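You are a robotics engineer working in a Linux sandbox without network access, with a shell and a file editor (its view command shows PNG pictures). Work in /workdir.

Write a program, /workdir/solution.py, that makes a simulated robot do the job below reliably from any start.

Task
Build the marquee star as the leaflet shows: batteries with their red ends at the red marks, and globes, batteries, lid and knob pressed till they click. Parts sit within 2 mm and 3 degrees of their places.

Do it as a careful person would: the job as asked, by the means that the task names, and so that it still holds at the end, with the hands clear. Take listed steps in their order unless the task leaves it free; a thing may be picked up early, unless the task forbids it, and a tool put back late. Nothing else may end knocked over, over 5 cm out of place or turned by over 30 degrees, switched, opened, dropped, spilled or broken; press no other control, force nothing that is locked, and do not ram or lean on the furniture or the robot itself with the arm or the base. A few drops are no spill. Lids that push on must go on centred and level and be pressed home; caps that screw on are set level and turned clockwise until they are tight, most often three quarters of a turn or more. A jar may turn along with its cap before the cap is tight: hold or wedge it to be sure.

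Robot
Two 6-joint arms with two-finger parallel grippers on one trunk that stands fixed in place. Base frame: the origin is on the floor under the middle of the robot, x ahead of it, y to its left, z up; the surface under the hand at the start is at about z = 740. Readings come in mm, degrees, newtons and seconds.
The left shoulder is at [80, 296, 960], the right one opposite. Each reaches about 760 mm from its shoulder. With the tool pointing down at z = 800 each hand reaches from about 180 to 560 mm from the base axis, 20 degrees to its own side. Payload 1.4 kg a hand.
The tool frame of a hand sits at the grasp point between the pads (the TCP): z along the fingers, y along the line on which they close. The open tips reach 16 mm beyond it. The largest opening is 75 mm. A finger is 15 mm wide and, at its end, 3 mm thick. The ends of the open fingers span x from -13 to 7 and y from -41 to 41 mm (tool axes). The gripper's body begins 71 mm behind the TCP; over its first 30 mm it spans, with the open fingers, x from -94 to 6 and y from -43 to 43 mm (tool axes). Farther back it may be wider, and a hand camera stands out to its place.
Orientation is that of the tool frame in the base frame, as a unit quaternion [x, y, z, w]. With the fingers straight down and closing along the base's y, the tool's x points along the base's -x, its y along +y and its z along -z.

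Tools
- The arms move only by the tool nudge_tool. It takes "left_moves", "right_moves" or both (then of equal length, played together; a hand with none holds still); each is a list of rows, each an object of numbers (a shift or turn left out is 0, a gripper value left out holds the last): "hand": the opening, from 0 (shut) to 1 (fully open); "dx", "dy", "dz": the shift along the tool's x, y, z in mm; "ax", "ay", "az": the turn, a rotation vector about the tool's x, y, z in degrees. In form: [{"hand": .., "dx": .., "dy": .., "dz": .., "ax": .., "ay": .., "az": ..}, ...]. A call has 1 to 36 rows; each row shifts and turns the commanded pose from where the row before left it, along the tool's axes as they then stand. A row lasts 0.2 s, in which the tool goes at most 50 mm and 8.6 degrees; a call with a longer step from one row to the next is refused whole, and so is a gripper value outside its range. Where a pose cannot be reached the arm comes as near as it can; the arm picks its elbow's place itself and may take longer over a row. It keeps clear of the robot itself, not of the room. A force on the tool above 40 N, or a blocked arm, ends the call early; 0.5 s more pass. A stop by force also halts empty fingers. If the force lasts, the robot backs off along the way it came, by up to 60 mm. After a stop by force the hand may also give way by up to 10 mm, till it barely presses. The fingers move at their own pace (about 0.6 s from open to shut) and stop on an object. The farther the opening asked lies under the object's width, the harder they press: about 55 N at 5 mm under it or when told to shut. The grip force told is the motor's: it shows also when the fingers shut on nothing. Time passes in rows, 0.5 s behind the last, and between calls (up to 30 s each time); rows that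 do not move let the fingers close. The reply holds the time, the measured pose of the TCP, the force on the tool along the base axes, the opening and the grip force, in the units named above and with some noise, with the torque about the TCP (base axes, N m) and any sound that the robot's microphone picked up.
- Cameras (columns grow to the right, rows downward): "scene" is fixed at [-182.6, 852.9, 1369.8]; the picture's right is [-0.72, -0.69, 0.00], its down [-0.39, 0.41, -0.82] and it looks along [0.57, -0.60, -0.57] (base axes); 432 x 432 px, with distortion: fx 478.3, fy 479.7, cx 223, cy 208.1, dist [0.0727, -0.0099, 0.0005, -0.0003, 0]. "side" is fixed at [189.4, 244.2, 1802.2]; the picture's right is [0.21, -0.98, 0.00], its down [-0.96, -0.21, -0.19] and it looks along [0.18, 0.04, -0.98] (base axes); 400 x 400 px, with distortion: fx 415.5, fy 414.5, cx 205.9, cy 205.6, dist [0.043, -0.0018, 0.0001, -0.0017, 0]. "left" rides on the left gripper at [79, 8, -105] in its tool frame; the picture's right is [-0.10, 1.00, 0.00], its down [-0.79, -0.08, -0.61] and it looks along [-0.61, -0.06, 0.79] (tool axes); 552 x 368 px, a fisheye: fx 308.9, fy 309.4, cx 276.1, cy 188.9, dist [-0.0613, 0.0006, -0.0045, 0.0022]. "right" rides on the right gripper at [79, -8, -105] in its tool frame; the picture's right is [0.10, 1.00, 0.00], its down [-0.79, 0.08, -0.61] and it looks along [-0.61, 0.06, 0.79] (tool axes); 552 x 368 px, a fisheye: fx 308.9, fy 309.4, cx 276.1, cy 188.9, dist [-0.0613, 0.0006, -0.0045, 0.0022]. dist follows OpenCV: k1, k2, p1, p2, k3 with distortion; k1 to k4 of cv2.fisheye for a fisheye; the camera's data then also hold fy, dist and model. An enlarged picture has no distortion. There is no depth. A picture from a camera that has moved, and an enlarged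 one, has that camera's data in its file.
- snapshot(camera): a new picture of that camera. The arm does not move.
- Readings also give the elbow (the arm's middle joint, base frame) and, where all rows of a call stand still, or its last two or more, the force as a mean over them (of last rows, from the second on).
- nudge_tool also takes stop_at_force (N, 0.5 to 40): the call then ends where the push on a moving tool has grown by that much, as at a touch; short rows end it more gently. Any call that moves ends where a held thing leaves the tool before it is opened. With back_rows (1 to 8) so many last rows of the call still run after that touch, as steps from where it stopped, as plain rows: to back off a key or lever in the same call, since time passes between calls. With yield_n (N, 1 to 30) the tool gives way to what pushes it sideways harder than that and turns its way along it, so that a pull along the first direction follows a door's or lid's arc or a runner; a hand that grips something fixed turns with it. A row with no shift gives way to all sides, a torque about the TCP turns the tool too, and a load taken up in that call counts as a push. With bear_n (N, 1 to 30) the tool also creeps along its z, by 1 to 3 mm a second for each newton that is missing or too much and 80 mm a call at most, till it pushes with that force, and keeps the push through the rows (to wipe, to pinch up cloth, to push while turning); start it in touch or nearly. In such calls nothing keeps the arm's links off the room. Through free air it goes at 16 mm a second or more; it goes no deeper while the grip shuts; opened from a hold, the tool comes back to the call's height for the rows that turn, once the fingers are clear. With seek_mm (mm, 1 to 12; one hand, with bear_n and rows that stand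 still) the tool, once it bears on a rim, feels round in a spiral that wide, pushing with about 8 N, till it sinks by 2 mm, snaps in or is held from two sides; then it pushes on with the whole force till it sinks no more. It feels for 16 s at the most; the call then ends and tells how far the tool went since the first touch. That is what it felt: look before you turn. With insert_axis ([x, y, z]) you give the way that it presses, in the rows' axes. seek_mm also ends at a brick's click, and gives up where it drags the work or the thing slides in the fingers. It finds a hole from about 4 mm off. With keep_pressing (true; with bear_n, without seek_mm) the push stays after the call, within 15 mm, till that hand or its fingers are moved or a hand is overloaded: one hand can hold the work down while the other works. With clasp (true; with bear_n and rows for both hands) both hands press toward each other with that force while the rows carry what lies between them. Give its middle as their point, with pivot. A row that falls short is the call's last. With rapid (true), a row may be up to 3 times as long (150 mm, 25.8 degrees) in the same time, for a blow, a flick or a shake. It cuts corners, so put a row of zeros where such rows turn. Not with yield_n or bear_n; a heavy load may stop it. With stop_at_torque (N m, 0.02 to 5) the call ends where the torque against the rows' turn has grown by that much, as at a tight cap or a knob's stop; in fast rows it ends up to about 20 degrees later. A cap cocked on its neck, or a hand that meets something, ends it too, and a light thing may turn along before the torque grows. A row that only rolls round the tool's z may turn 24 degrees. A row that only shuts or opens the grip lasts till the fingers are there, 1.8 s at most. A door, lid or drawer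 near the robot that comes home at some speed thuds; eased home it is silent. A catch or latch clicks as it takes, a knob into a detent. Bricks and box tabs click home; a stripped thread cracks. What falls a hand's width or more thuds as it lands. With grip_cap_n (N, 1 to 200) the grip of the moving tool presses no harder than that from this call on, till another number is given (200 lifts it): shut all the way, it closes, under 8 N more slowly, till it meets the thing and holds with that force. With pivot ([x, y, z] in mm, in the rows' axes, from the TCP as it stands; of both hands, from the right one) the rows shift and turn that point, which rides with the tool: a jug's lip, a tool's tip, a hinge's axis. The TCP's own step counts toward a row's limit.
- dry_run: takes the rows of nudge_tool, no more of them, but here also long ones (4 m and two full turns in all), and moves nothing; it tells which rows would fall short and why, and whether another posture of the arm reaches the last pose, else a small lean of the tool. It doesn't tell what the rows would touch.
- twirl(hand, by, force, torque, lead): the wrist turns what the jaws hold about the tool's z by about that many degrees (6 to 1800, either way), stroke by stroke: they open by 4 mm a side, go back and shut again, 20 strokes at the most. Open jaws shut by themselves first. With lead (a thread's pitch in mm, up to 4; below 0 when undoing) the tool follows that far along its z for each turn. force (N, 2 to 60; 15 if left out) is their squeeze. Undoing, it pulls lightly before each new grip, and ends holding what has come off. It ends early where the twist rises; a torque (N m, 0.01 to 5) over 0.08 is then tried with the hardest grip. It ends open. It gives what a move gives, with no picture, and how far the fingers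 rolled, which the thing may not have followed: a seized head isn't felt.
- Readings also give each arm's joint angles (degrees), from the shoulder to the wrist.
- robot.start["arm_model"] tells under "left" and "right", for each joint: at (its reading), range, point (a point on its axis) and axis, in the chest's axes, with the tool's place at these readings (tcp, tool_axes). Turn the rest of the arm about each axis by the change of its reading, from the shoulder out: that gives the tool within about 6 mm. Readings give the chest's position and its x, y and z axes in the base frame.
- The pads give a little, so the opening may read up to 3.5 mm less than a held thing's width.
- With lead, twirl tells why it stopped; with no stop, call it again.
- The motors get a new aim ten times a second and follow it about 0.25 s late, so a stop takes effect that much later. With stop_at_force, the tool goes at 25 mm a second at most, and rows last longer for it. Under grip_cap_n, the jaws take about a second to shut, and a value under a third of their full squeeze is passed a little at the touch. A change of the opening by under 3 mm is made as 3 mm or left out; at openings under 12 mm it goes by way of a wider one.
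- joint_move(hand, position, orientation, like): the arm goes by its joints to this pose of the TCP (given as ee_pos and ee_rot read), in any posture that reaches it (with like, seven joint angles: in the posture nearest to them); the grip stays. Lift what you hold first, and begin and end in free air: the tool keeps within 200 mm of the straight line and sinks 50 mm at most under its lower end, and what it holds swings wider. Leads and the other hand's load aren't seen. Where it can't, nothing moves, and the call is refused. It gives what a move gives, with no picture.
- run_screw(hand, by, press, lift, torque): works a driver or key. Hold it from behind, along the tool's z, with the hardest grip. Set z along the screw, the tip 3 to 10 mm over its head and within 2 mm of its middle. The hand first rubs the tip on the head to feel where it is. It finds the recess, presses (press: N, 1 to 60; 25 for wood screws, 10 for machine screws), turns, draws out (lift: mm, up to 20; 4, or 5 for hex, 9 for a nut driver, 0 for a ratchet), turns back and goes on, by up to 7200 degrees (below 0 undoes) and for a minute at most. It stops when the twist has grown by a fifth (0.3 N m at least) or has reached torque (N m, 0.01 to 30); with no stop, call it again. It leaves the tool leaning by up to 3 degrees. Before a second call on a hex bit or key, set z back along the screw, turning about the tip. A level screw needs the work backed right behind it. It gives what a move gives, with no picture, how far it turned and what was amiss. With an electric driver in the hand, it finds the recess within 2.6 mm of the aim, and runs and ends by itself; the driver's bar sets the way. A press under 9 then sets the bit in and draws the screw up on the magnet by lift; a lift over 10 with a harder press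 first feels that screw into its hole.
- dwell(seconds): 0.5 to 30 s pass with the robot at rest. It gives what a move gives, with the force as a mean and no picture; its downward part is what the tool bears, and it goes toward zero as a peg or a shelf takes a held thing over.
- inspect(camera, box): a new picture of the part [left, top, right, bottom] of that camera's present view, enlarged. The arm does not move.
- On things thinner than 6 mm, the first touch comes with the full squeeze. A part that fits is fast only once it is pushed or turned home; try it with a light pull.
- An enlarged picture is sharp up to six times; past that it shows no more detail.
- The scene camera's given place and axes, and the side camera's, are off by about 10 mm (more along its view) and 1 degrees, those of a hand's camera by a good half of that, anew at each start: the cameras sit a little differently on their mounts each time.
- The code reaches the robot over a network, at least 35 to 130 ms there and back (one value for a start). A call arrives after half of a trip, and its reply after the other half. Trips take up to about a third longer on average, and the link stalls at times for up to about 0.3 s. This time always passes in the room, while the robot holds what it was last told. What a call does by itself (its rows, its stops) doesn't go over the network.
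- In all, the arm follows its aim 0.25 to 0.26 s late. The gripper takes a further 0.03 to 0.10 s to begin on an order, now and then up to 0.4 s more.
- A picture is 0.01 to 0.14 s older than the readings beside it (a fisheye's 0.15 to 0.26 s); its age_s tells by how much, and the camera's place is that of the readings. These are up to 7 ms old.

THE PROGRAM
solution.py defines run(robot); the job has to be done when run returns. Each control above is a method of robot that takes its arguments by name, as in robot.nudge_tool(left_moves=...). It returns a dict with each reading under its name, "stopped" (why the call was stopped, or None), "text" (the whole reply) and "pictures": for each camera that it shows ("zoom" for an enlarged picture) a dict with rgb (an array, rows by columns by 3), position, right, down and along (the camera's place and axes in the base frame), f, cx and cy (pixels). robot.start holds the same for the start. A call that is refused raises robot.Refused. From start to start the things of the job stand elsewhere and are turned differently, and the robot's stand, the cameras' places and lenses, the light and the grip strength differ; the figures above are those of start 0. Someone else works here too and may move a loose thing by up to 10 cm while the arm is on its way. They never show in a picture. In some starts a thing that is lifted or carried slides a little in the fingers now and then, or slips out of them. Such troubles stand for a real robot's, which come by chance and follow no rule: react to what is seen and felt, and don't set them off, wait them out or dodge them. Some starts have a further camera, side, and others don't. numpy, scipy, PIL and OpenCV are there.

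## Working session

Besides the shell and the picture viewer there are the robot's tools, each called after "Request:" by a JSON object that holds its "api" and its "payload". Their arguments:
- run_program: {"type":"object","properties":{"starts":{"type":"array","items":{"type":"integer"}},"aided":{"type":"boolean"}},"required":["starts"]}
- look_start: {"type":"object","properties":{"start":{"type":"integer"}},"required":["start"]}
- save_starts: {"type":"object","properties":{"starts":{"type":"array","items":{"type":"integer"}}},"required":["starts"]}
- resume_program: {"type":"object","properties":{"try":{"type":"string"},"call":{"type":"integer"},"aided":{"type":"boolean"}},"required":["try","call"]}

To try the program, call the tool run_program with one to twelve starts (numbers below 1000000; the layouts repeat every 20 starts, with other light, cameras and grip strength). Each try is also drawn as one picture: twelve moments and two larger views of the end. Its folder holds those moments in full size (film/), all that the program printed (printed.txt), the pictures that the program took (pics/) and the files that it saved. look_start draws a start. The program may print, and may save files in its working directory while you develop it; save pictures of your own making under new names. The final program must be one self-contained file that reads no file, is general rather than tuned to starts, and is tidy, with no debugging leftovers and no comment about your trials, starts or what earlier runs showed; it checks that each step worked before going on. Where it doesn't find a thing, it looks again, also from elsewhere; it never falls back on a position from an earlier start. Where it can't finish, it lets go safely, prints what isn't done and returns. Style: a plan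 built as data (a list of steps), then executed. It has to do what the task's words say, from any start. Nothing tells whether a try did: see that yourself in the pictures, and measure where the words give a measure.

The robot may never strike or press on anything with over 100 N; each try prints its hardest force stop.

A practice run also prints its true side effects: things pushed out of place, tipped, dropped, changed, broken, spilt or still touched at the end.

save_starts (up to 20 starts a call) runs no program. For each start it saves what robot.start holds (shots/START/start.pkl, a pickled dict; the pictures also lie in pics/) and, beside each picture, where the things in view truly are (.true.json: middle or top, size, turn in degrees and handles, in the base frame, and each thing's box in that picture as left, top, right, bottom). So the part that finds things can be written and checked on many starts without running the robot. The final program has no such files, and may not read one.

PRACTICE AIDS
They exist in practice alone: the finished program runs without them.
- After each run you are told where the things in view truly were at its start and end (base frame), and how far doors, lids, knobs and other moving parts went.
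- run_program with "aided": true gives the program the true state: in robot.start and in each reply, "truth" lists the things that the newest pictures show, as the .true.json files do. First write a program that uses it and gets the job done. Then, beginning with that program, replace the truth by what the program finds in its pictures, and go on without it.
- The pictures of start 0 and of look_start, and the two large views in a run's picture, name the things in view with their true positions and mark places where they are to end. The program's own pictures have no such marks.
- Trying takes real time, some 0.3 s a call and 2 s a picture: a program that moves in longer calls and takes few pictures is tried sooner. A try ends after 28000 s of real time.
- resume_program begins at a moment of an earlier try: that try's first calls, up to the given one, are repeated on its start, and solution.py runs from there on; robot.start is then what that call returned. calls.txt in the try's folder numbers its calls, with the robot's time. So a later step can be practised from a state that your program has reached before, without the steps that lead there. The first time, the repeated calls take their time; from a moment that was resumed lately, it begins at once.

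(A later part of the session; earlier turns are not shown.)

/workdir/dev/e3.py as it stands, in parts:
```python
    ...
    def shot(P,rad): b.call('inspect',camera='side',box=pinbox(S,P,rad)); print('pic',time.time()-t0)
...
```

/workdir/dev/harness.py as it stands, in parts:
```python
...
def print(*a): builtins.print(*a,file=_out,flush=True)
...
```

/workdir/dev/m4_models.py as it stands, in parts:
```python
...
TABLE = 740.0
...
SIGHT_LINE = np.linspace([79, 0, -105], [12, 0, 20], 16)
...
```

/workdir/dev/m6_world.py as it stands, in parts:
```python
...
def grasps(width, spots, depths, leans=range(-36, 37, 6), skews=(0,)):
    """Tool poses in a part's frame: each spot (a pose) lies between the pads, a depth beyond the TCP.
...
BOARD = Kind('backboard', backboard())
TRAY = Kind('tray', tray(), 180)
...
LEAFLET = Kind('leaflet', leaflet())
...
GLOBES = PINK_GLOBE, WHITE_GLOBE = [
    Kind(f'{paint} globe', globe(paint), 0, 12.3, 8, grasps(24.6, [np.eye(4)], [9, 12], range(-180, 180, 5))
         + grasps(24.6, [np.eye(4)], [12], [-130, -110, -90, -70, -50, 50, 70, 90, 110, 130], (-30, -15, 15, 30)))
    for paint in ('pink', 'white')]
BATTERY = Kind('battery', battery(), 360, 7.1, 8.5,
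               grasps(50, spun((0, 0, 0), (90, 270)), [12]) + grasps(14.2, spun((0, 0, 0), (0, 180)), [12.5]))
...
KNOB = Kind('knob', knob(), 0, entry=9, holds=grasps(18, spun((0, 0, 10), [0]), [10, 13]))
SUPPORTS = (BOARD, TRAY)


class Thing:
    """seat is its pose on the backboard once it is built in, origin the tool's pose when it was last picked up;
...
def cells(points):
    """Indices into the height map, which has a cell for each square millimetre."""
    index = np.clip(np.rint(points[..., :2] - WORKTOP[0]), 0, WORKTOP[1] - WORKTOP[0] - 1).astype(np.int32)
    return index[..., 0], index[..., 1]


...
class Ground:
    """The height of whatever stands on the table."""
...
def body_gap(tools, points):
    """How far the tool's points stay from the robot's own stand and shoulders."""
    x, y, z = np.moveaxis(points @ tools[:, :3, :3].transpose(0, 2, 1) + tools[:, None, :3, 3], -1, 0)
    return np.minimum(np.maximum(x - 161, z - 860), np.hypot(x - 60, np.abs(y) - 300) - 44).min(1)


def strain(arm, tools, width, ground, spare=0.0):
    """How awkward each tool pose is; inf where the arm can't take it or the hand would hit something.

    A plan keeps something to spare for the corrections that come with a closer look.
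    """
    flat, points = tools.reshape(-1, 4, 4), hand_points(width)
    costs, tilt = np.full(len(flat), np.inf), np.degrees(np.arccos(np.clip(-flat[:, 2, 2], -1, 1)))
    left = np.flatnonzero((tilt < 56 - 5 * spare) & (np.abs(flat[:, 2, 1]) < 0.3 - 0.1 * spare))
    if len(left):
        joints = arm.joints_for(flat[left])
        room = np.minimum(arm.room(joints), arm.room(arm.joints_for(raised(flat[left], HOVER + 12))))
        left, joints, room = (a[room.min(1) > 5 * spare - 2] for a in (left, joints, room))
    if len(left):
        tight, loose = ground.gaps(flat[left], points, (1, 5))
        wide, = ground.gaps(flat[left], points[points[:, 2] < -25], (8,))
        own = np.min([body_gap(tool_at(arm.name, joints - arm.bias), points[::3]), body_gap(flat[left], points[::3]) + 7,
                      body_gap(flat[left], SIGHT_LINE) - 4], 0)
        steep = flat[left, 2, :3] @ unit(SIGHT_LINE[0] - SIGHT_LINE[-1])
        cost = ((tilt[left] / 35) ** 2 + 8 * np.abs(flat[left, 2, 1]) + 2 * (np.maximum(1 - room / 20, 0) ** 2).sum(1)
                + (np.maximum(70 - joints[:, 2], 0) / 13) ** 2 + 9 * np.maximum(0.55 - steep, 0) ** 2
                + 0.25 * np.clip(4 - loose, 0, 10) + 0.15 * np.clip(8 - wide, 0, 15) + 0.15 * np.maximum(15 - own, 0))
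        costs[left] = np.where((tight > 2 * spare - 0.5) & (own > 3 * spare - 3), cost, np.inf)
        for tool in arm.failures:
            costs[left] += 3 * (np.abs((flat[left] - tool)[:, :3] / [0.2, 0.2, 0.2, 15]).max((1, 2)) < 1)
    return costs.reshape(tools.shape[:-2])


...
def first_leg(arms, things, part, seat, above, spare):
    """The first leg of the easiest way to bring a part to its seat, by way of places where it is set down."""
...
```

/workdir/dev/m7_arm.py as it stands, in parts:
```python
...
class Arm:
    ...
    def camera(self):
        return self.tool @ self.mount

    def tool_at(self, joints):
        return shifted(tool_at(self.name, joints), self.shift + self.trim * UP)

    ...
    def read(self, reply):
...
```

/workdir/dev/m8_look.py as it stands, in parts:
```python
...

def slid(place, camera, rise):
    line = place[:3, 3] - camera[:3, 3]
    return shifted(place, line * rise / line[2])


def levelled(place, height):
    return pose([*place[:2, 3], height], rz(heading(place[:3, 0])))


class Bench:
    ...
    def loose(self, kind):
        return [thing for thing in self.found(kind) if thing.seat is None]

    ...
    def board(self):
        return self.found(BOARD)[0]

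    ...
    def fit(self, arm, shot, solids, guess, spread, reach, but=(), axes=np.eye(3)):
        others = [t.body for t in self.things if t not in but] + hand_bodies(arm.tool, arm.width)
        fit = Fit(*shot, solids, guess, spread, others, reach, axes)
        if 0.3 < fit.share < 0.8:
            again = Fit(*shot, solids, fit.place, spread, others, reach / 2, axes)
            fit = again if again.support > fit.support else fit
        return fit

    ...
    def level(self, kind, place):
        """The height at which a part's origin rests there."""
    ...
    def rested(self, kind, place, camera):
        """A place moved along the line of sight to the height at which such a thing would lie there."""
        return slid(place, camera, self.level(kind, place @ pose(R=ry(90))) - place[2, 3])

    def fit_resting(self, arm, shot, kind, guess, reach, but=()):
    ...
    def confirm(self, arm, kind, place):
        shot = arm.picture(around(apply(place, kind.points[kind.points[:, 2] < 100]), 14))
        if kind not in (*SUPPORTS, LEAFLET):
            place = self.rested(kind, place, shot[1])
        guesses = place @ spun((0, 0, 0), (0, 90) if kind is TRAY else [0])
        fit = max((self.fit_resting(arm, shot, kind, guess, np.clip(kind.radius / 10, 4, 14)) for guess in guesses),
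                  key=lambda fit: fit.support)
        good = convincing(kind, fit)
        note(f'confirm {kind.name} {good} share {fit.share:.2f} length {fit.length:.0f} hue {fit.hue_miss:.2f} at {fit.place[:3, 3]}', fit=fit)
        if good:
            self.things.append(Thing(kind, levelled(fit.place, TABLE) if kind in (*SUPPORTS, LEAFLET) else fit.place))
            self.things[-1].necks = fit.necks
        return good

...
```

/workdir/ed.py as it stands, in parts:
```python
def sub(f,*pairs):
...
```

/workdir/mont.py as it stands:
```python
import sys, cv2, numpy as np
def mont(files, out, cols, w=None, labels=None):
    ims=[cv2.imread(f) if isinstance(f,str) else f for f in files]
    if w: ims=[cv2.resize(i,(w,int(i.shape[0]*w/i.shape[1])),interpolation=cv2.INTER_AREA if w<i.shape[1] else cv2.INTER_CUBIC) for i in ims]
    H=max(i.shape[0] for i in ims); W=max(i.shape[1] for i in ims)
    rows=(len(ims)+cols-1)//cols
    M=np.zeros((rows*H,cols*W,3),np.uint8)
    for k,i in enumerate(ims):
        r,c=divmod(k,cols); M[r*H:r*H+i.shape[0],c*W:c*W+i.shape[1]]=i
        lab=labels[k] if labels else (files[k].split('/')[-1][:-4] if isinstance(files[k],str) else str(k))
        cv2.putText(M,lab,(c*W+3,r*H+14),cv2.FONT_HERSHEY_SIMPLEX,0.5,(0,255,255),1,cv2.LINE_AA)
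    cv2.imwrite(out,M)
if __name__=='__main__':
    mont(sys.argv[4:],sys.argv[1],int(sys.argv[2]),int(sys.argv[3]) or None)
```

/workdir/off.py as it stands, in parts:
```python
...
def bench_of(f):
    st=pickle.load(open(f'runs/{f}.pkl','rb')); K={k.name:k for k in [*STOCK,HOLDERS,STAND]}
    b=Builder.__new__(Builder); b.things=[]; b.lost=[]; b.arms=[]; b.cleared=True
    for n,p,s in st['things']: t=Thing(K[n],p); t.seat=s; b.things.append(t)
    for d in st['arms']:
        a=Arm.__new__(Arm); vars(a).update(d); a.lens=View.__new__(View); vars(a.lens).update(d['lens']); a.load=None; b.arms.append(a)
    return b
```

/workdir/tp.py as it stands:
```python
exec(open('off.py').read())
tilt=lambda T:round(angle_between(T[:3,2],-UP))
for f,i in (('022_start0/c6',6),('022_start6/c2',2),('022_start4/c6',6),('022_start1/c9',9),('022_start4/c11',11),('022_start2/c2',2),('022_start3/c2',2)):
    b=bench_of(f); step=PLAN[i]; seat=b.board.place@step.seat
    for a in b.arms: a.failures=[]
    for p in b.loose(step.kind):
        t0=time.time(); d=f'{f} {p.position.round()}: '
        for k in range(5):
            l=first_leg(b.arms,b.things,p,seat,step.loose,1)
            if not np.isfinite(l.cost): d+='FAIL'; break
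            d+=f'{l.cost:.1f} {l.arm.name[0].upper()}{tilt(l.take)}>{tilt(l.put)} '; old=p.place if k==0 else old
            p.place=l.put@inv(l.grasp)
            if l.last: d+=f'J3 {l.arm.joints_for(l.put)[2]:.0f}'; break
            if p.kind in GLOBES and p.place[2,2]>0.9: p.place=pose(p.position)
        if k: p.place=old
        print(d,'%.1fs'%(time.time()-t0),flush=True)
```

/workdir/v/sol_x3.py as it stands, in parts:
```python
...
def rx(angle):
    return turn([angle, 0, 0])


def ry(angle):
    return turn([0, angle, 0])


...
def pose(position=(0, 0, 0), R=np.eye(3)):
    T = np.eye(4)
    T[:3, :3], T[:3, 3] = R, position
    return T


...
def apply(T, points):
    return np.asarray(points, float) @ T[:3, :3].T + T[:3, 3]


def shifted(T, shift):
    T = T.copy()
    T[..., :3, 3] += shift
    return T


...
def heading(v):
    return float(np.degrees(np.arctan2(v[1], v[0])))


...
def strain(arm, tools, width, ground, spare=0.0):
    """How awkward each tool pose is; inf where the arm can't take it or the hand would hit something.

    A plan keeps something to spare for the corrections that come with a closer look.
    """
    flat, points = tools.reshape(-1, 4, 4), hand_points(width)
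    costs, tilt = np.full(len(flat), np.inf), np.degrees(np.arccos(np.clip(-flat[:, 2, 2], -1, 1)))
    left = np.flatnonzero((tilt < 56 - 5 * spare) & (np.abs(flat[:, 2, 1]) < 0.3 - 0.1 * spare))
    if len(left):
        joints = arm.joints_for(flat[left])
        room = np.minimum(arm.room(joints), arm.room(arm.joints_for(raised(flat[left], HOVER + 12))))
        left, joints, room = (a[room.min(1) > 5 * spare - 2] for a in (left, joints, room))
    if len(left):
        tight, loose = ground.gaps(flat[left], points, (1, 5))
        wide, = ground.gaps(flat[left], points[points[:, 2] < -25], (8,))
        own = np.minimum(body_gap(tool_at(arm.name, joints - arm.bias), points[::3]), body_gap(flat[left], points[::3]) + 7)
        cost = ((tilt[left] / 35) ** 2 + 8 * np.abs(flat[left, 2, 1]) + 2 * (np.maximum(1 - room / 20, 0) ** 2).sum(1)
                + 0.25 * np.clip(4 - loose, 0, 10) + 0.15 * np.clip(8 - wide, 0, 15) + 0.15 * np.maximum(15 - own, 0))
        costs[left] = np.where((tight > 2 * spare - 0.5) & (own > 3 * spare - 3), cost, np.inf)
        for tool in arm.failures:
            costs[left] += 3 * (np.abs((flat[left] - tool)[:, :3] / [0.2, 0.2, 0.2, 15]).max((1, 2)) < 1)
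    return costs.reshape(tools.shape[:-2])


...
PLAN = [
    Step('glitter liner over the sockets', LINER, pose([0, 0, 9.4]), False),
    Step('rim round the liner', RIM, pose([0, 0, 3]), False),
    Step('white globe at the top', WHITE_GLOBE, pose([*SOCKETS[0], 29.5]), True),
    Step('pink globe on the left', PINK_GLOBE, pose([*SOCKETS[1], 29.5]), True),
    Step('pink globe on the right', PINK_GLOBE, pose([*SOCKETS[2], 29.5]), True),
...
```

```bash
cd /workdir && cat dev/m3*.py; cat ed.py lg.sh tr.sh ins.py build.py
```

```text
# ----------------------------------------------------------------------------
# Pictures: the outlines of the models are fitted to the edges in them
# ----------------------------------------------------------------------------

class View:
    """A picture with its lens. Points are given in the camera's frame (right, down, along)."""

    def __init__(self, picture):
        self.image = np.asarray(picture['rgb'], np.float32)
        self.size = np.array(self.image.shape[1::-1])
        self.focal = np.array([picture['f'], picture.get('fy', picture['f'])])
        self.centre = np.array([picture['cx'], picture['cy']])
        self.fisheye = picture.get('model') == 'fisheye'
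        self.bend = picture.get('dist', np.zeros(4))

    def stretch(self, angle):
        return angle * (1 + sum(k * angle ** (2 * i + 2) for i, k in enumerate(self.bend[:4])))

    def project(self, points):
        points = np.asarray(points, float)
        if self.fisheye:
            off = np.hypot(points[..., :1], points[..., 1:2]) + 1e-9
            flat = points[..., :2] / off * self.stretch(np.minimum(np.arctan2(off, points[..., 2:]), 1.3))
        else:
            flat = points[..., :2] / np.maximum(points[..., 2:], 1e-3)
        return flat * self.focal + self.centre

    def rays(self, pixels):
        flat = (np.asarray(pixels, float) - self.centre) / self.focal
        off = np.hypot(flat[..., :1], flat[..., 1:]) + 1e-9
        table = np.linspace(0, 1.3, 300)
        angle = np.interp(off, self.stretch(table), table) if self.fisheye else np.arctan(off)
        return np.concatenate([flat / off * np.sin(angle), np.cos(angle)], -1)

    def holds(self, pixels, margin=0.0):
        inside = ((pixels >= margin) & (pixels <= self.size - 1 - margin)).all(-1)
        return inside & (np.linalg.norm((pixels - self.centre) / self.focal, axis=-1) < 0.93 if self.fisheye else True)

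    def colours(self, pixels):
        grid = pixels.astype(np.float32)
        return cv2.remap(self.image, grid[..., 0], grid[..., 1], cv2.INTER_LINEAR, borderMode=cv2.BORDER_REPLICATE)


def cast(bodies, rays):
    """For each ray, the number of the first solid met among all bodies' solids, or -1."""
    nearest, first, number = np.full(len(rays), np.inf), np.full(len(rays), -1), 0
    for solids, place in bodies:
        eye, local = inv(place)[:3, 3], rays @ place[:3, :3]
        to = np.array([solid.middle for solid in solids]) - eye
        reached = (to @ local.T) ** 2 >= ((to * to).sum(1) - [solid.radius ** 2 for solid in solids])[:, None]
        for i in np.flatnonzero(reached.any(1)):
            near = np.flatnonzero(reached[i])
            depth = solids[i].depths(eye, local[near])
            closer = depth < nearest[near]
            nearest[near[closer]], first[near[closer]] = depth[closer], number + i
        number += len(solids)
    return first


def trace(view, solid, place, spacing):
    """Points along a solid's outline (its own frame), their pixels and the outward normals there."""
    corners = solid.corners(inv(place)[:3, 3])
    seen = apply(place, corners)
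    if seen[:, 2].min() < 3:
        return np.zeros((0, 3)), np.zeros((0, 2)), np.zeros((0, 2))
    flat = seen[:, :2] / seen[:, 2:] * view.focal[0]
    ring = cv2.convexHull(flat.astype(np.float32), returnPoints=False)[:, 0]
    after = np.roll(ring, -1)
    lengths = np.linalg.norm(flat[after] - flat[ring], axis=1) + 1e-9
    ends = np.cumsum(lengths)
    count = int(np.clip(ends[-1] / spacing, 8, 600))
    at = (np.arange(count) + 0.5) * ends[-1] / count
    side = np.searchsorted(ends, at)
    a, b = ring[side], after[side]
    share = 1 - (ends[side] - at) / lengths[side]
    share = share * seen[a, 2] / (share * seen[a, 2] + (1 - share) * seen[b, 2])
    points = corners[a] + share[:, None] * (corners[b] - corners[a])
    pixels = view.project(apply(place, points))
    tangent = view.project(apply(place, points + 1e-3 * (corners[b] - corners[a]))) - pixels
    normals = np.c_[tangent[:, 1], -tangent[:, 0]] / (np.linalg.norm(tangent, axis=1)[:, None] + 1e-15)
    keep = view.holds(pixels, 3)
    return points[keep], pixels[keep], normals[keep]


def tone(colours):
    return np.log(np.asarray(colours, np.float32) + 12)


def likeness(steps, expected):
    """How well steps of tone (last axis: the colours) match the expected one, from 0 to 1.

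    The more two paints differ in hue, the less it counts which of them is lit more brightly.
    """
    light = expected.mean(-1, keepdims=True)
    hue = np.linalg.norm(expected - light, axis=-1, keepdims=True)
    dimming = 1 - np.clip(np.abs(light) / (2.5 * hue + 1e-6), 0.2, 1)
    steps, expected = steps - dimming * steps.mean(-1, keepdims=True), expected - dimming * light
    size = np.linalg.norm(expected, axis=-1) + 1e-6
    agree = np.maximum((steps * expected).sum(-1), 0) / size
    strength = agree / size * (agree / (np.linalg.norm(steps, axis=-1) + 1e-6)) ** 3
    return strength / (strength + 0.35)


class Outline:
    """The visible edges of a model, each with the step of tone that is expected across it."""

    def __init__(self, view, solids, place, others=(), backdrop='table', spacing=4.0):
        traced = [(i, *trace(view, s, place, spacing)) for i, s in enumerate(solids) if s.traced]
        owner = np.concatenate([np.full(len(t[1]), t[0]) for t in traced])
        points, pixels, normals = (np.concatenate([t[k] for t in traced]) for k in (1, 2, 3))
        bodies = [(solids, place), *others]
        paints = np.array([s.paint for body, _ in bodies for s in body] + [backdrop])
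        probes = pixels + np.array([-2.2, -0.3, 0.3, 2.2])[:, None, None] * normals
        deep, inner, outer, far = cast(bodies, view.rays(probes.reshape(-1, 2))).reshape(4, -1)
        tones = tone([PAINTS[p] for p in paints])
        steps = tones[inner] - tones[outer]
        keep = ((inner == owner) & (paints[deep] == paints[inner]) & (paints[far] == paints[outer])
                & (np.linalg.norm(steps, axis=1) > 0.12))
        self.view, self.tones, self.steps = view, tones[owner[keep]], steps[keep]
        self.shaded = self.steps + np.array([SHADES.get(p, (0, 0, 0)) for p in paints])[inner[keep]]
        self.points, self.pixels, self.normals = points[keep], pixels[keep], normals[keep]

    def __len__(self):
        return len(self.points)

    def hue_miss(self):
        """How far the hue just inside the edges is from that of the paints."""
        off = tone(self.view.colours((self.pixels - 3 * self.normals)[None])[0]) - self.tones
        return norm(np.median(off - off.mean(1, keepdims=True), axis=0))

    def profiles(self, reach):
        """Colours across each edge, and how well each offset looks like the expected step."""
        offsets = np.arange(-reach - 4, reach + 5.0)
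        across = self.pixels[:, None] + offsets[:, None] * self.normals[:, None]
        along = (self.normals[:, ::-1] * [1, -1])[:, None]
        colours = sum(self.view.colours(across + k * along) for k in (-1.5, 0, 1.5)) / 3
        t = tone(colours)
        steps = (t[:, 1:-7] + t[:, 2:-6] + t[:, 3:-5] - t[:, 5:-3] - t[:, 6:-2] - t[:, 7:-1]) / 3
        score = np.maximum(likeness(steps, self.steps[:, None]), likeness(steps, self.shaded[:, None]))
        unrest = np.linalg.norm(t[:, 8:] - t[:, 6:-2], axis=-1) / (np.linalg.norm(steps, axis=-1) + 0.05)
        return colours, score / (1 + unrest ** 2) * self.view.holds(across[:, 4:-4], 1)

    def find(self, reach):
        """The offset of the best edge along each normal, to a fraction of a pixel, and its quality."""
        colours, score = self.profiles(reach)
        offsets, rows = np.arange(-reach, reach + 1.0), np.arange(len(self))
        peaks = (score >= np.roll(score, 1, 1)) & (score >= np.roll(score, -1, 1))
        best = np.argmax(score * peaks * np.exp(-0.5 * (offsets / (0.8 * reach)) ** 2), axis=1)
        near = colours[rows[:, None], best[:, None] + np.arange(1, 8)]
        rise = np.einsum('nlc,nc->nl', np.diff(near, axis=1), near[:, -2] - near[:, 1])
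        rise = np.maximum(rise - 0.15 * rise.max(1, keepdims=True), 1e-9)
        return offsets[best] + rise @ np.arange(-2.5, 3) / rise.sum(1), score[rows, best]

    def best_shift(self, reach):
        """The shift of the whole outline, within reach pixels, that meets the most edges."""
        pace = max(1, reach // 24)
        score = self.profiles(int(1.5 * reach) + 1)[1]
        score = cv2.dilate(score.astype(np.float32), np.ones((1, 2 * max(pace, reach // 12) + 1)))
        grid = np.arange(-reach, reach + 1, pace)
        shifts = np.stack(np.meshgrid(grid, grid), -1).reshape(-1, 2)
        columns = np.rint(self.normals @ shifts.T).astype(int) + score.shape[1] // 2
        total = np.take_along_axis(score, columns, 1).mean(0) * (1 - 0.1 * (shifts ** 2).sum(1) / reach ** 2)
        return shifts[np.argmax(total)]


class Fit:
    """A model's pose, found in a picture from a guess that may be off by reach (mm).

    spread says how far it may shift (mm) and turn (degrees) along the given axes. share is the part of the
    expected edges that the picture bears out, length how much edge there was to see (mm). Blur may swell
    or shrink the whole outline a little, which is the seventh unknown.
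    """

    def __init__(self, view, camera, solids, guess, spread, others=(), reach=4.0, axes=np.eye(3)):
        self.place, self.share, self.length, self.support, self.hue_miss = guess, 0.0, 0.0, -np.inf, np.inf
        self.necks = np.zeros(1)
        back = inv(camera)
        others = [(body, back @ place) for body, place in others]
        outline = Outline(view, solids, back @ guess, others)
        if len(outline) < 10:
            return
        self.frame = pose(apply(guess, outline.points.mean(0)), axes)
        before, after = back @ self.frame, inv(self.frame) @ guess
        middle = before[:3, 3]
        across = view.project(middle + swing(UP, middle).T[:2]) - view.project(middle)
        scale = np.sqrt(abs(np.linalg.det(across)))
        prior, x = np.diag(1 / np.r_[spread, 0.2 + 0.06 * scale] ** 2), np.zeros(7)
        reach = int(np.clip(reach * scale, 3, 160))
        if reach > 8:
            aim = view.rays(view.project(middle) + outline.best_shift(reach)) * norm(middle)
            x[:3] = before[:3, :3].T @ (aim - middle)
            reach = max(6, reach // 2)
        for reach in (reach, max(4, reach // 2), max(4, reach // 4), 3):
            outline = Outline(view, solids, before @ twist(x) @ after, others)
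            if len(outline) < 10:
                return
            offsets, quality = outline.find(reach)
            targets = outline.pixels + offsets[:, None] * outline.normals
            worth = np.clip((quality - 0.15) / 0.4, 0, 1) * min(1.0, 60 / len(outline))

            def misses(x):
                pixels = view.project(apply(before @ twist(x) @ after, outline.points))
                return ((pixels - targets) * outline.normals).sum(1) + x[6]

            slopes = np.array([(misses(x + e) - misses(x - e)) / 0.02 for e in 0.01 * np.eye(7)]).T
            for width in reach * np.array([0.6, 0.4, 0.3, 0.25]):
                miss = misses(x)
                weight = worth / (1 + (miss / width) ** 2) ** 2 / (0.3 + 0.08 * reach) ** 2
                stiffness = slopes.T @ (weight[:, None] * slopes) + prior
                x = x - np.linalg.solve(stiffness, slopes.T @ (weight * miss) + prior @ x)
        self.place, self.outline, self.targets = self.frame @ twist(x) @ after, outline, targets
        self.good = (np.abs(misses(x)) < max(1.3, 0.25 * scale)) & (quality > 0.2)
        self.share, self.length = float(self.good.mean()), 4.0 * len(outline) / scale
        self.support = (2 * self.share - 1) * self.length
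        self.covariance, self.shot = np.linalg.inv(stiffness), (view, camera)
        self.hue_miss, self.swell = outline.hue_miss(), -x[6] / scale


def sharp_edges(view, blur):
    """For 16 directions, the steps of tone that are crisp. The soft edge of a shadow doesn't count."""
    fine, coarse = ([cv2.Sobel(cv2.GaussianBlur(tone(view.image), (0, 0), width), -1, *order, scale=blur / 3)
                     for order in ((1, 0), (0, 1))] for width in (blur, 3.5 * blur))
    dx, dy = (a - b for a, b in zip(fine, coarse))
    crisp = np.linalg.norm(np.hypot(*fine), axis=-1) > np.linalg.norm(np.hypot(*coarse), axis=-1)
    size, maps = np.linalg.norm(np.hypot(dx, dy), axis=-1) + 1e-4, []
    for cos, sin in polar(1, np.arange(16) * 180 / 16).T.tolist():
        step = np.linalg.norm(dx * cos + dy * sin, axis=-1)
        maps.append(cv2.dilate(step * (step / size) ** 10 * crisp, disc(round(1.5 * blur))))
    return np.array(maps)


def neck_evidence(view, centre, axes):
    """For each way that the axis of a globe may point, how much of its neck's outline the picture shows (mm).

    A neck that points toward the camera must also show its dark bore.
    """
    sight, scale = unit(centre), norm(view.project(centre + swing(UP, centre)[:, 0]) - view.project(centre))
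    across, facing = np.cross(axes, sight), axes @ sight
    across /= np.linalg.norm(across, axis=1)[:, None] + 1e-9
    frames = np.stack([-axes, across, np.cross(axes, across) * -np.sign(facing)[:, None]], 1)
    side = np.array([(depth, NECK, 0) for depth in np.arange(8, NECK_END, 1.5)])
    end = [(NECK_END, *polar(NECK, a)) for a in range(0, 181, 10)]
    points = centre + np.r_[side, end, side[::-1] * [1, -1, 1]] @ frames
    pixels, middles = view.project(points), (points[:, 1:] + points[:, :-1]) / 2
    along = np.diff(pixels, axis=1)
    beyond = np.linalg.norm(np.cross(middles, sight), axis=-1) / (middles @ sight) * norm(centre) > BALL + 0.7
    turns = np.rint(np.arctan2(along[..., 0], -along[..., 1]) / np.pi * 16).astype(int) % 16
    columns, rows = np.clip((pixels[:, 1:] + pixels[:, :-1] + 1) // 2, 0, view.size - 1).astype(int).T
    step = sharp_edges(view, max(1.0, 0.2 * scale))[turns, rows.T, columns.T]
    outline = ((step / (step + 0.03) - 0.25) * np.linalg.norm(along, axis=-1) * beyond).sum(1) / scale
    face = centre + np.array([(NECK_END, *polar(r, a)) for r in (4, 7.4) for a in range(0, 360, 45)]) @ frames
    light = tone(view.colours(view.project(face))).mean(-1).reshape(-1, 2, 8)
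    darker = np.clip(light[:, 1] - light[:, 0], -0.5, 0.5).mean(1)
    return outline + 30 * (darker - 0.2) * np.clip(4 * facing - 0.5, 0, 1)


def scan(view, camera, solids, period, floor, backdrop, hidden, count):
    """Likely poses of a model that lies level anywhere in the picture, by laying its plan over a plan view."""
    size = max(norm(s.middle[:2]) + s.radius for s in solids)
    cell = float(np.clip(size / 30, 1.3, 4.0))
    above = View({'rgb': np.zeros((1000, 1000, 3)), 'f': 1e4, 'cx': 500, 'cy': 500})
    plan = Outline(above, solids, pose([0, 0, 5e3], rx(180)), backdrop=backdrop, spacing=max(4, size / 4))
    low = plan.points[:, 2] < plan.points[:, 2].min() + 25
    points, normals, steps = plan.points[low], plan.normals[low] * [1, -1], plan.steps[low]
    height = floor + points[:, 2].mean()

    corner = np.maximum(camera[:2, 3] - 520, WORKTOP[0])
    shape = ((np.minimum(camera[:2, 3] + 520, WORKTOP[1]) - corner) / cell).astype(int)
    ground = np.concatenate([corner + cell * np.moveaxis(np.indices(shape), 0, -1), np.full((*shape, 1), height)], -1)
    pixels = view.project(apply(inv(camera), ground))
    clear = view.holds(pixels, 2)
    clear[clear] = ~hidden[tuple(pixels[clear].astype(int).T[::-1])]
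    if not clear.any():
        return []
    window = tuple(slice(i.min(), i.max() + 1) for i in np.nonzero(clear))
    ground, pixels, clear = ground[window], pixels[window], cv2.erode(clear[window].astype(np.uint8), np.ones((5, 5)))
    tones = cv2.GaussianBlur(tone(view.colours(pixels)), (0, 0), 1.2)
    slopes = [cv2.Sobel(tones, -1, *order, scale=0.45) for order in ((0, 1), (1, 0))]
    pad = int(size / cell) + 2
    expected, sort = np.unique(steps.round(3), axis=0, return_inverse=True)

    @functools.cache
    def field(kind, eighth):
        dx, dy = polar(1, 22.5 * eighth).astype(np.float32)
        return np.pad(likeness(-dx * slopes[0] - dy * slopes[1], expected[kind]) * clear, pad)

    yaws = np.linspace(0, period, int(np.ceil(period / max(4, 170 * cell / size))), endpoint=False) if period else [0]
    scores = np.zeros((len(yaws), *clear.shape), np.float32)
    for score, yaw in zip(scores, yaws):
        R = rz(yaw)[:2, :2]
        for (i, j), normal, kind in zip(np.rint(points[:, :2] @ R.T / cell).astype(int) + pad, normals @ R.T, sort):
            score += field(kind, round(heading(normal) / 22.5) % 16)[i:i + len(clear), j:j + clear.shape[1]]
    best = scores.max(0) / len(points)
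    peaks = np.argwhere((best >= cv2.dilate(best, np.ones((9, 9)))) & (best > 0.12))
    peaks = sorted(peaks, key=lambda p: -best[tuple(p)])[:count]
    return [(best[i, j], pose([*ground[i, j, :2], floor], rz(yaws[scores[:, i, j].argmax()]))) for i, j in peaks]


def sub(f,*pairs):
    import glob
    f=glob.glob(f'dev/{f}*.py')[0] if not f.endswith('.py') else f
    s=open(f).read()
    for a,b in zip(pairs[::2],pairs[1::2]):
        assert a in s,(f,a)
        s=s.replace(a,b)
    open(f,'w').write(s)
#!/bin/bash
# lg.sh run [from-pattern] 
sed -n "/${2:-.}/,\$p" runs/$1/out.txt | cut -c1-${3:-150} | grep -v "^ *File\|^    [a-z~]\|^ *~"
#!/bin/bash
# tr.sh run : troubles in short
for d in runs/$1*; do echo "== $d"; grep -v "^ *[0-9]* *[0-9.]* \(  \|[a-zL]\|CHECK\)" $d/out.txt | grep -v "yaw.*axis\|^ *File\|^    \|^$\|heard: snap$\|Traceback\|first touch" | sed 's/^ *\([0-9]*\) *[0-9.]* DONE \([0-9]*\).*/D\2@\1/' | cut -c1-${2:-170} | uniq -c | sed 's/^ *1 //' | tr '\n' '|' ; echo; done
import re,sys,glob,numpy as np
def vec(s): return np.array([float(x) for x in s.replace(',',' ').split()])
S=[]
for d in sorted(glob.glob(f'runs/{sys.argv[1]}*')):
    line=''; seq=[]
    for l in open(d+'/out.txt'):
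        m=re.search(r'settle (\d) \[(.*?)\]',l)
        if m:
            if m[1]=='0' and seq: S.append(seq); seq=[]
            seq.append(vec(m[2]))
        if ' LEG ' in l:
            m=re.search(r'LEG (.*?): (\w+) cost (\S+) last (\w+).*put \[(.*?)\] z \[(.*?)\]',l); p,z=vec(m[5]),vec(m[6])
            sh=np.array([60,300 if m[2]=='left' else -300]); r=p[:2]-sh; R=np.linalg.norm(r); r/=R
            head=f"{d[-2:]} {l[:4]} {m[1].split()[1 if 'globe' in m[1] or 'dimmer' in m[1] or 'batt' in m[1] or 'gli' in m[1] else 0][:5]:5} {m[2][0]} c{m[3]} R{R:.0f} lean r{np.degrees(np.arcsin(z[:2]@r)):3.0f} t{np.degrees(np.arcsin(z[1]*r[0]-z[0]*r[1])):3.0f}"
        m=re.search(r'put changes.*miss \[(.*?)\]',l)
        if m: pre=vec(m[1])
        m=re.search(r'\d (down|bear|sought|relaxed) miss \[(.*?)\]',l)
        if m:
            v=vec(m[2])
            if m[1]=='down':
                if line: print(line)
                line=head+' pre %4.1f %4.1f'%tuple(pre[:2])
            if m[1]!='relaxed': line+=f' {m[1][0]}[%4.1f %4.1f %4.1f]'%tuple(v)
        if line and 'snap' in l: line+=' SNAP'
        m=re.search(r'press (\d+)',l)
        if m and line: line+=' p'+m[1]
        m=re.search(r'check .*share (\S+).*off \[(.*?)\]',l)
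        if m and line: line+=' chk %s '%m[1]+' '.join('%.1f'%x for x in vec(m[2]))
        if ' LEG ' in l and line: print(line); line=''
    if line: print(line)
P=np.array([np.r_[s[i],s[i+1]] for s in S for i in range(len(s)-1) if np.abs(s[i]).max()<5 and np.abs(s[i+1]).max()<5])
print('pairs',len(P),'slope',[round((P[:,k]@P[:,k+3])/(P[:,k]@P[:,k]),2) for k in range(3)],'rms',np.sqrt((P**2).mean(0)).round(2),'first',np.sqrt(np.median(np.array([s[0] for s in S])**2,0)).round(2)*1.48)
import sys,glob,base64,pickle
s=''.join(open(f).read() for f in sorted(glob.glob('dev/m[0-9]*.py')))
if len(sys.argv)>1:
    s+=open('dev/harness.py').read()+open(f'dev/{sys.argv[1]}.py').read()
    raws=[open(f'runs/{f}.pkl','rb').read() for f in sys.argv[2:]]
    s+=f'\n_STATE={[base64.b64encode(raw) for raw in raws]!r}\n'
    for f,raw in zip(sys.argv[2:],raws): print(f,'resume at call',pickle.loads(raw)['calls'])
open('solution.py','w').write(s); compile(s,'solution.py','exec'); print(len(s.splitlines()),'lines')
import builtins,symtable
_t=symtable.symtable(s,'s','exec'); defs=set(dir(builtins))|{x.get_name() for x in _t.get_symbols() if x.is_assigned() or x.is_imported() or x.is_namespace()}
def walk(tb):
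    for x in tb.get_symbols():
        if x.is_global() and x.is_referenced() and x.get_name() not in defs: print('UNDEFINED',x.get_name(),tb.get_name())
    for c in tb.get_children(): walk(c)
walk(_t)
```

```bash
cd /workdir && cat > /tmp/e.py <<'EOF'
exec(open('ed.py').read())
sub('m8',"""            self.things.append(Thing(kind, levelled(fit.place, TABLE) if kind in (*SUPPORTS, LEAFLET) else fit.place))
""","""            self.things.append(Thing(kind, self.rested(kind, fit.place, shot[1])))
""",
"""        if kind not in (*SUPPORTS, LEAFLET):
            place = self.rested(kind, place, shot[1])
""","""        if kind not in FIXTURES:
            place = self.rested(kind, place @ pose(R=ry(90 * (kind in GLOBES))), shot[1])
""",
"""        return slid(place, camera, self.level(kind, place @ pose(R=ry(90))) - place[2, 3])
""","""        if kind in FIXTURES:
            return levelled(place, TABLE)
        line = place[:3, 3] - camera[:3, 3]
        return shifted(place, line * (self.level(kind, place) - place[2, 3]) / line[2])
""",
"""def slid(place, camera, rise):
    line = place[:3, 3] - camera[:3, 3]
    return shifted(place, line * rise / line[2])


""","")
sub('m6',"SUPPORTS = (BOARD, TRAY)\n","SUPPORTS = (BOARD, TRAY)\nFIXTURES = (*SUPPORTS, LEAFLET)\n",
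"""        own = np.min([body_gap(tool_at(arm.name, joints - arm.bias), points[::3]), body_gap(flat[left], points[::3]) + 7,
                      body_gap(flat[left], SIGHT_LINE) - 4], 0)
""","""        own = np.minimum(body_gap(tool_at(arm.name, joints - arm.bias), points[::3]), body_gap(flat[left], points[::3]) + 7)
        blind = np.clip(14 - body_gap(flat[left], SIGHT_LINE), 0, 20)
""",
"""+ 0.15 * np.maximum(15 - own, 0))""","""+ 0.15 * np.maximum(15 - own, 0)
                + 0.15 * blind)""")
EOF
python3 /tmp/e.py; grep -n "slid" dev/m*.py
sed -i 's/    for a in b.arms: a.failures=\[\]/    for a in b.arms: a.failures=[]\n    for t in b.things:\n        if t.kind.small and t.seat is None: t.place[2,3]=b.level(t.kind,t.place)/' tp.py; time python3 tp.py
```

```text
022_start0/c6 [559. -65. 758.]: 11.0 R47>30 0.3 L5>5 J3 105 3.2s
022_start6/c2 [ 561. -116.  764.]: 9.2 R20>20 5.0 L30>30 J3 62 9.9s
022_start6/c2 [ 516. -139.  758.]: 15.8 R11>20 11.9 L40>35 5.0 L30>30 J3 62 15.1s
022_start6/c2 [ 30. 697. 752.]: FAIL 0.1s
022_start4/c6 [ 535. -162.  758.]: 11.1 R12>15 7.6 L40>40 0.6 L15>15 J3 110 10.9s
022_start1/c9 [ 327. -120.  760.]: 8.7 R1>0 5.0 L6>6 J3 141 2.5s
022_start4/c11 [ 448. -151.  746.]: 2.1 R30>30 J3 65 0.1s
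022_start2/c2 [ 500. -101.  758.]: FAIL 0.1s
022_start2/c2 [ 482. -149.  764.]: 5.0 L35>35 J3 64 5.1s
022_start2/c2 [ 559. -336.  752.]: 12.9 R35>40 4.6 L20>20 J3 70 10.0s
022_start3/c2 [ 558. -104.  758.]: 12.5 R17>20 8.6 L40>35 1.4 L25>25 J3 67 5.7s
022_start3/c2 [ 610. -107.  758.]: 15.0 R29>30 8.3 L40>35 1.4 L25>25 J3 67 7.1s
022_start3/c2 [ 566. -358.  752.]: 12.1 R19>20 8.9 R35>40 1.4 L25>25 J3 67 6.8s
real	1m17.360s
user	1m15.595s
sys	0m1.321s
```

```bash
cd /workdir && cat > /tmp/t.py <<'EOF'
exec(open('off.py').read())
b=bench_of('022_start2/c2'); step=PLAN[2]
for a in b.arms: a.failures=[]
for t in b.things:
    if t.kind.small and t.seat is None: t.place[2,3]=b.level(t.kind,t.place)
    print(t.kind.name,t.position,heading(t.place[:3,0]),t.place[:3,2])
p=b.loose(step.kind)[0]
g=Ground([t for t in b.things if t is not p])
im=np.clip((g.heights[0]-740)*8,0,255).astype(np.uint8)
im=cv2.cvtColor(im,cv2.COLOR_GRAY2BGR)
for q in apply(p.place,p.kind.points):
    i,j=cells(q); im[i,j]=(0,0,255)
cv2.imwrite('v/a.png',cv2.resize(im[400:720,380:720][::-1,::-1],None,fx=2.5,fy=2.5,interpolation=0))
for spare in (1,.3,0):
    l=first_leg(b.arms,b.things,p,b.board.place@step.seat,0,spare); print(spare,l.cost)
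EOF
python3 /tmp/t.py
```

```text
backboard [484.96  91.23 738.38] -94.02727105177298 [0. 0. 1.]
leaflet [655.95  81.76 740.  ] -86.57179440988605 [0. 0. 1.]
tray [424.68 364.93 740.  ] -96.7661892983284 [ 0. -0.  1.]
liner [485.7   91.15 749.78] 121.92367097923758 [0. 0. 1.]
rim [484.4   90.66 742.43] 49.76796934580515 [ 0.02 -0.01  1.  ]
battery [ 390.83 -125.69  760.1 ] -86.12550331941641 [0. 0. 1.]
battery [ 435.21 -123.24  760.1 ] -86.26362796497504 [0. 0. 1.]
lid [ 361.08 -221.    746.  ] 129.93824241606873 [0.01 0.   1.  ]
pink globe [ 494.69 -217.12  758.3 ] -48.00000000000003 [ 0.67 -0.74  0.  ]
pink globe [ 514.12 -120.8   758.3 ] -150.0 [ 0.86  0.5  -0.05]
knob [ 432.12 -219.13  746.  ] -2.191334867896707 [-0. -0.  1.]
battery [ 342.3  -152.55  753.1 ] -85.04191897444625 [-0.    0.04  1.  ]
tray [ 444.58 -186.5   740.  ] 93.69466376239816 [0. 0. 1.]
white globe [ 500.41 -101.41  758.3 ] -150.0 [ 0.86  0.5  -0.1 ]
white globe [ 482.28 -149.42  763.6 ] 3.0000000000000004 [0. 0. 1.]
white globe [ 559.41 -336.1   752.3 ] 168.0 [-0.98  0.21  0.  ]
holders [ 444.58 -186.5   740.  ] -86.30533623760184 [0. 0. 1.]
stand [424.68 364.93 746.  ] -96.7661892983284 [ 0. -0.  1.]
1 inf
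0.3 inf
0 inf
```

View /workdir/v/a.png

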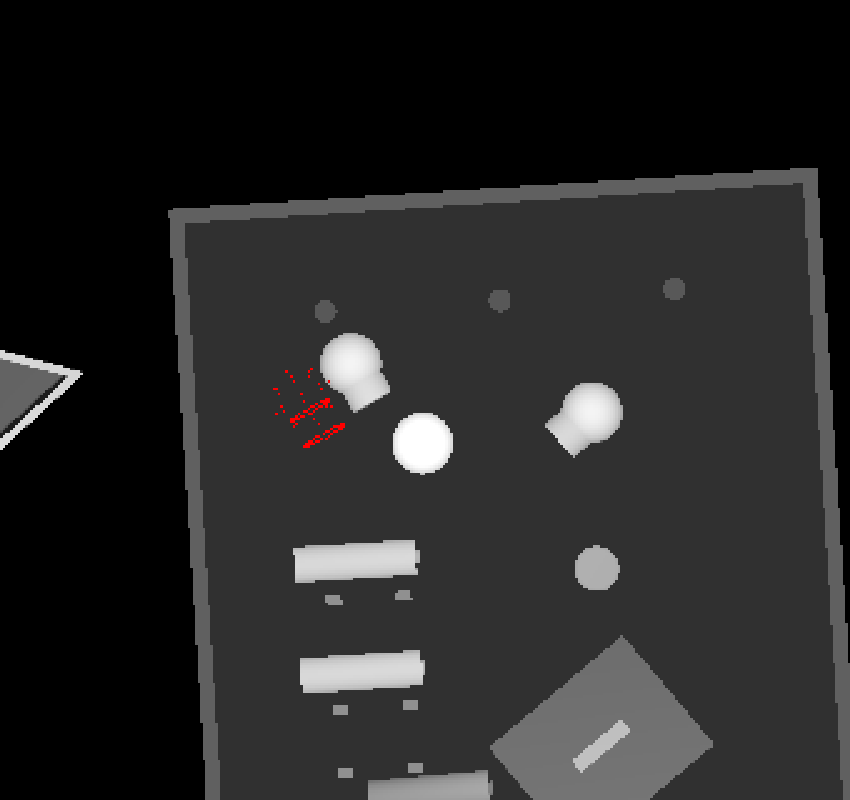

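```bash
cd /workdir && cat > /tmp/e.py <<'EOF'
exec(open('ed.py').read())
sub('m6',"""(-30, -15, 15, 30)))
""","""(-30, -15, 15, 30))
         + grasps(29.9, [pose([0, 0, -2.65], rx(angle)) for angle in (90, -90)], [12], [180]))
""")
EOF
python3 /tmp/e.py; python3 /tmp/t.py | tail -3; python3 build.py x1
```

```text
1 15.503715020891724
0.3 15.503715020891724
0 15.503715020891724
1900 lines
```

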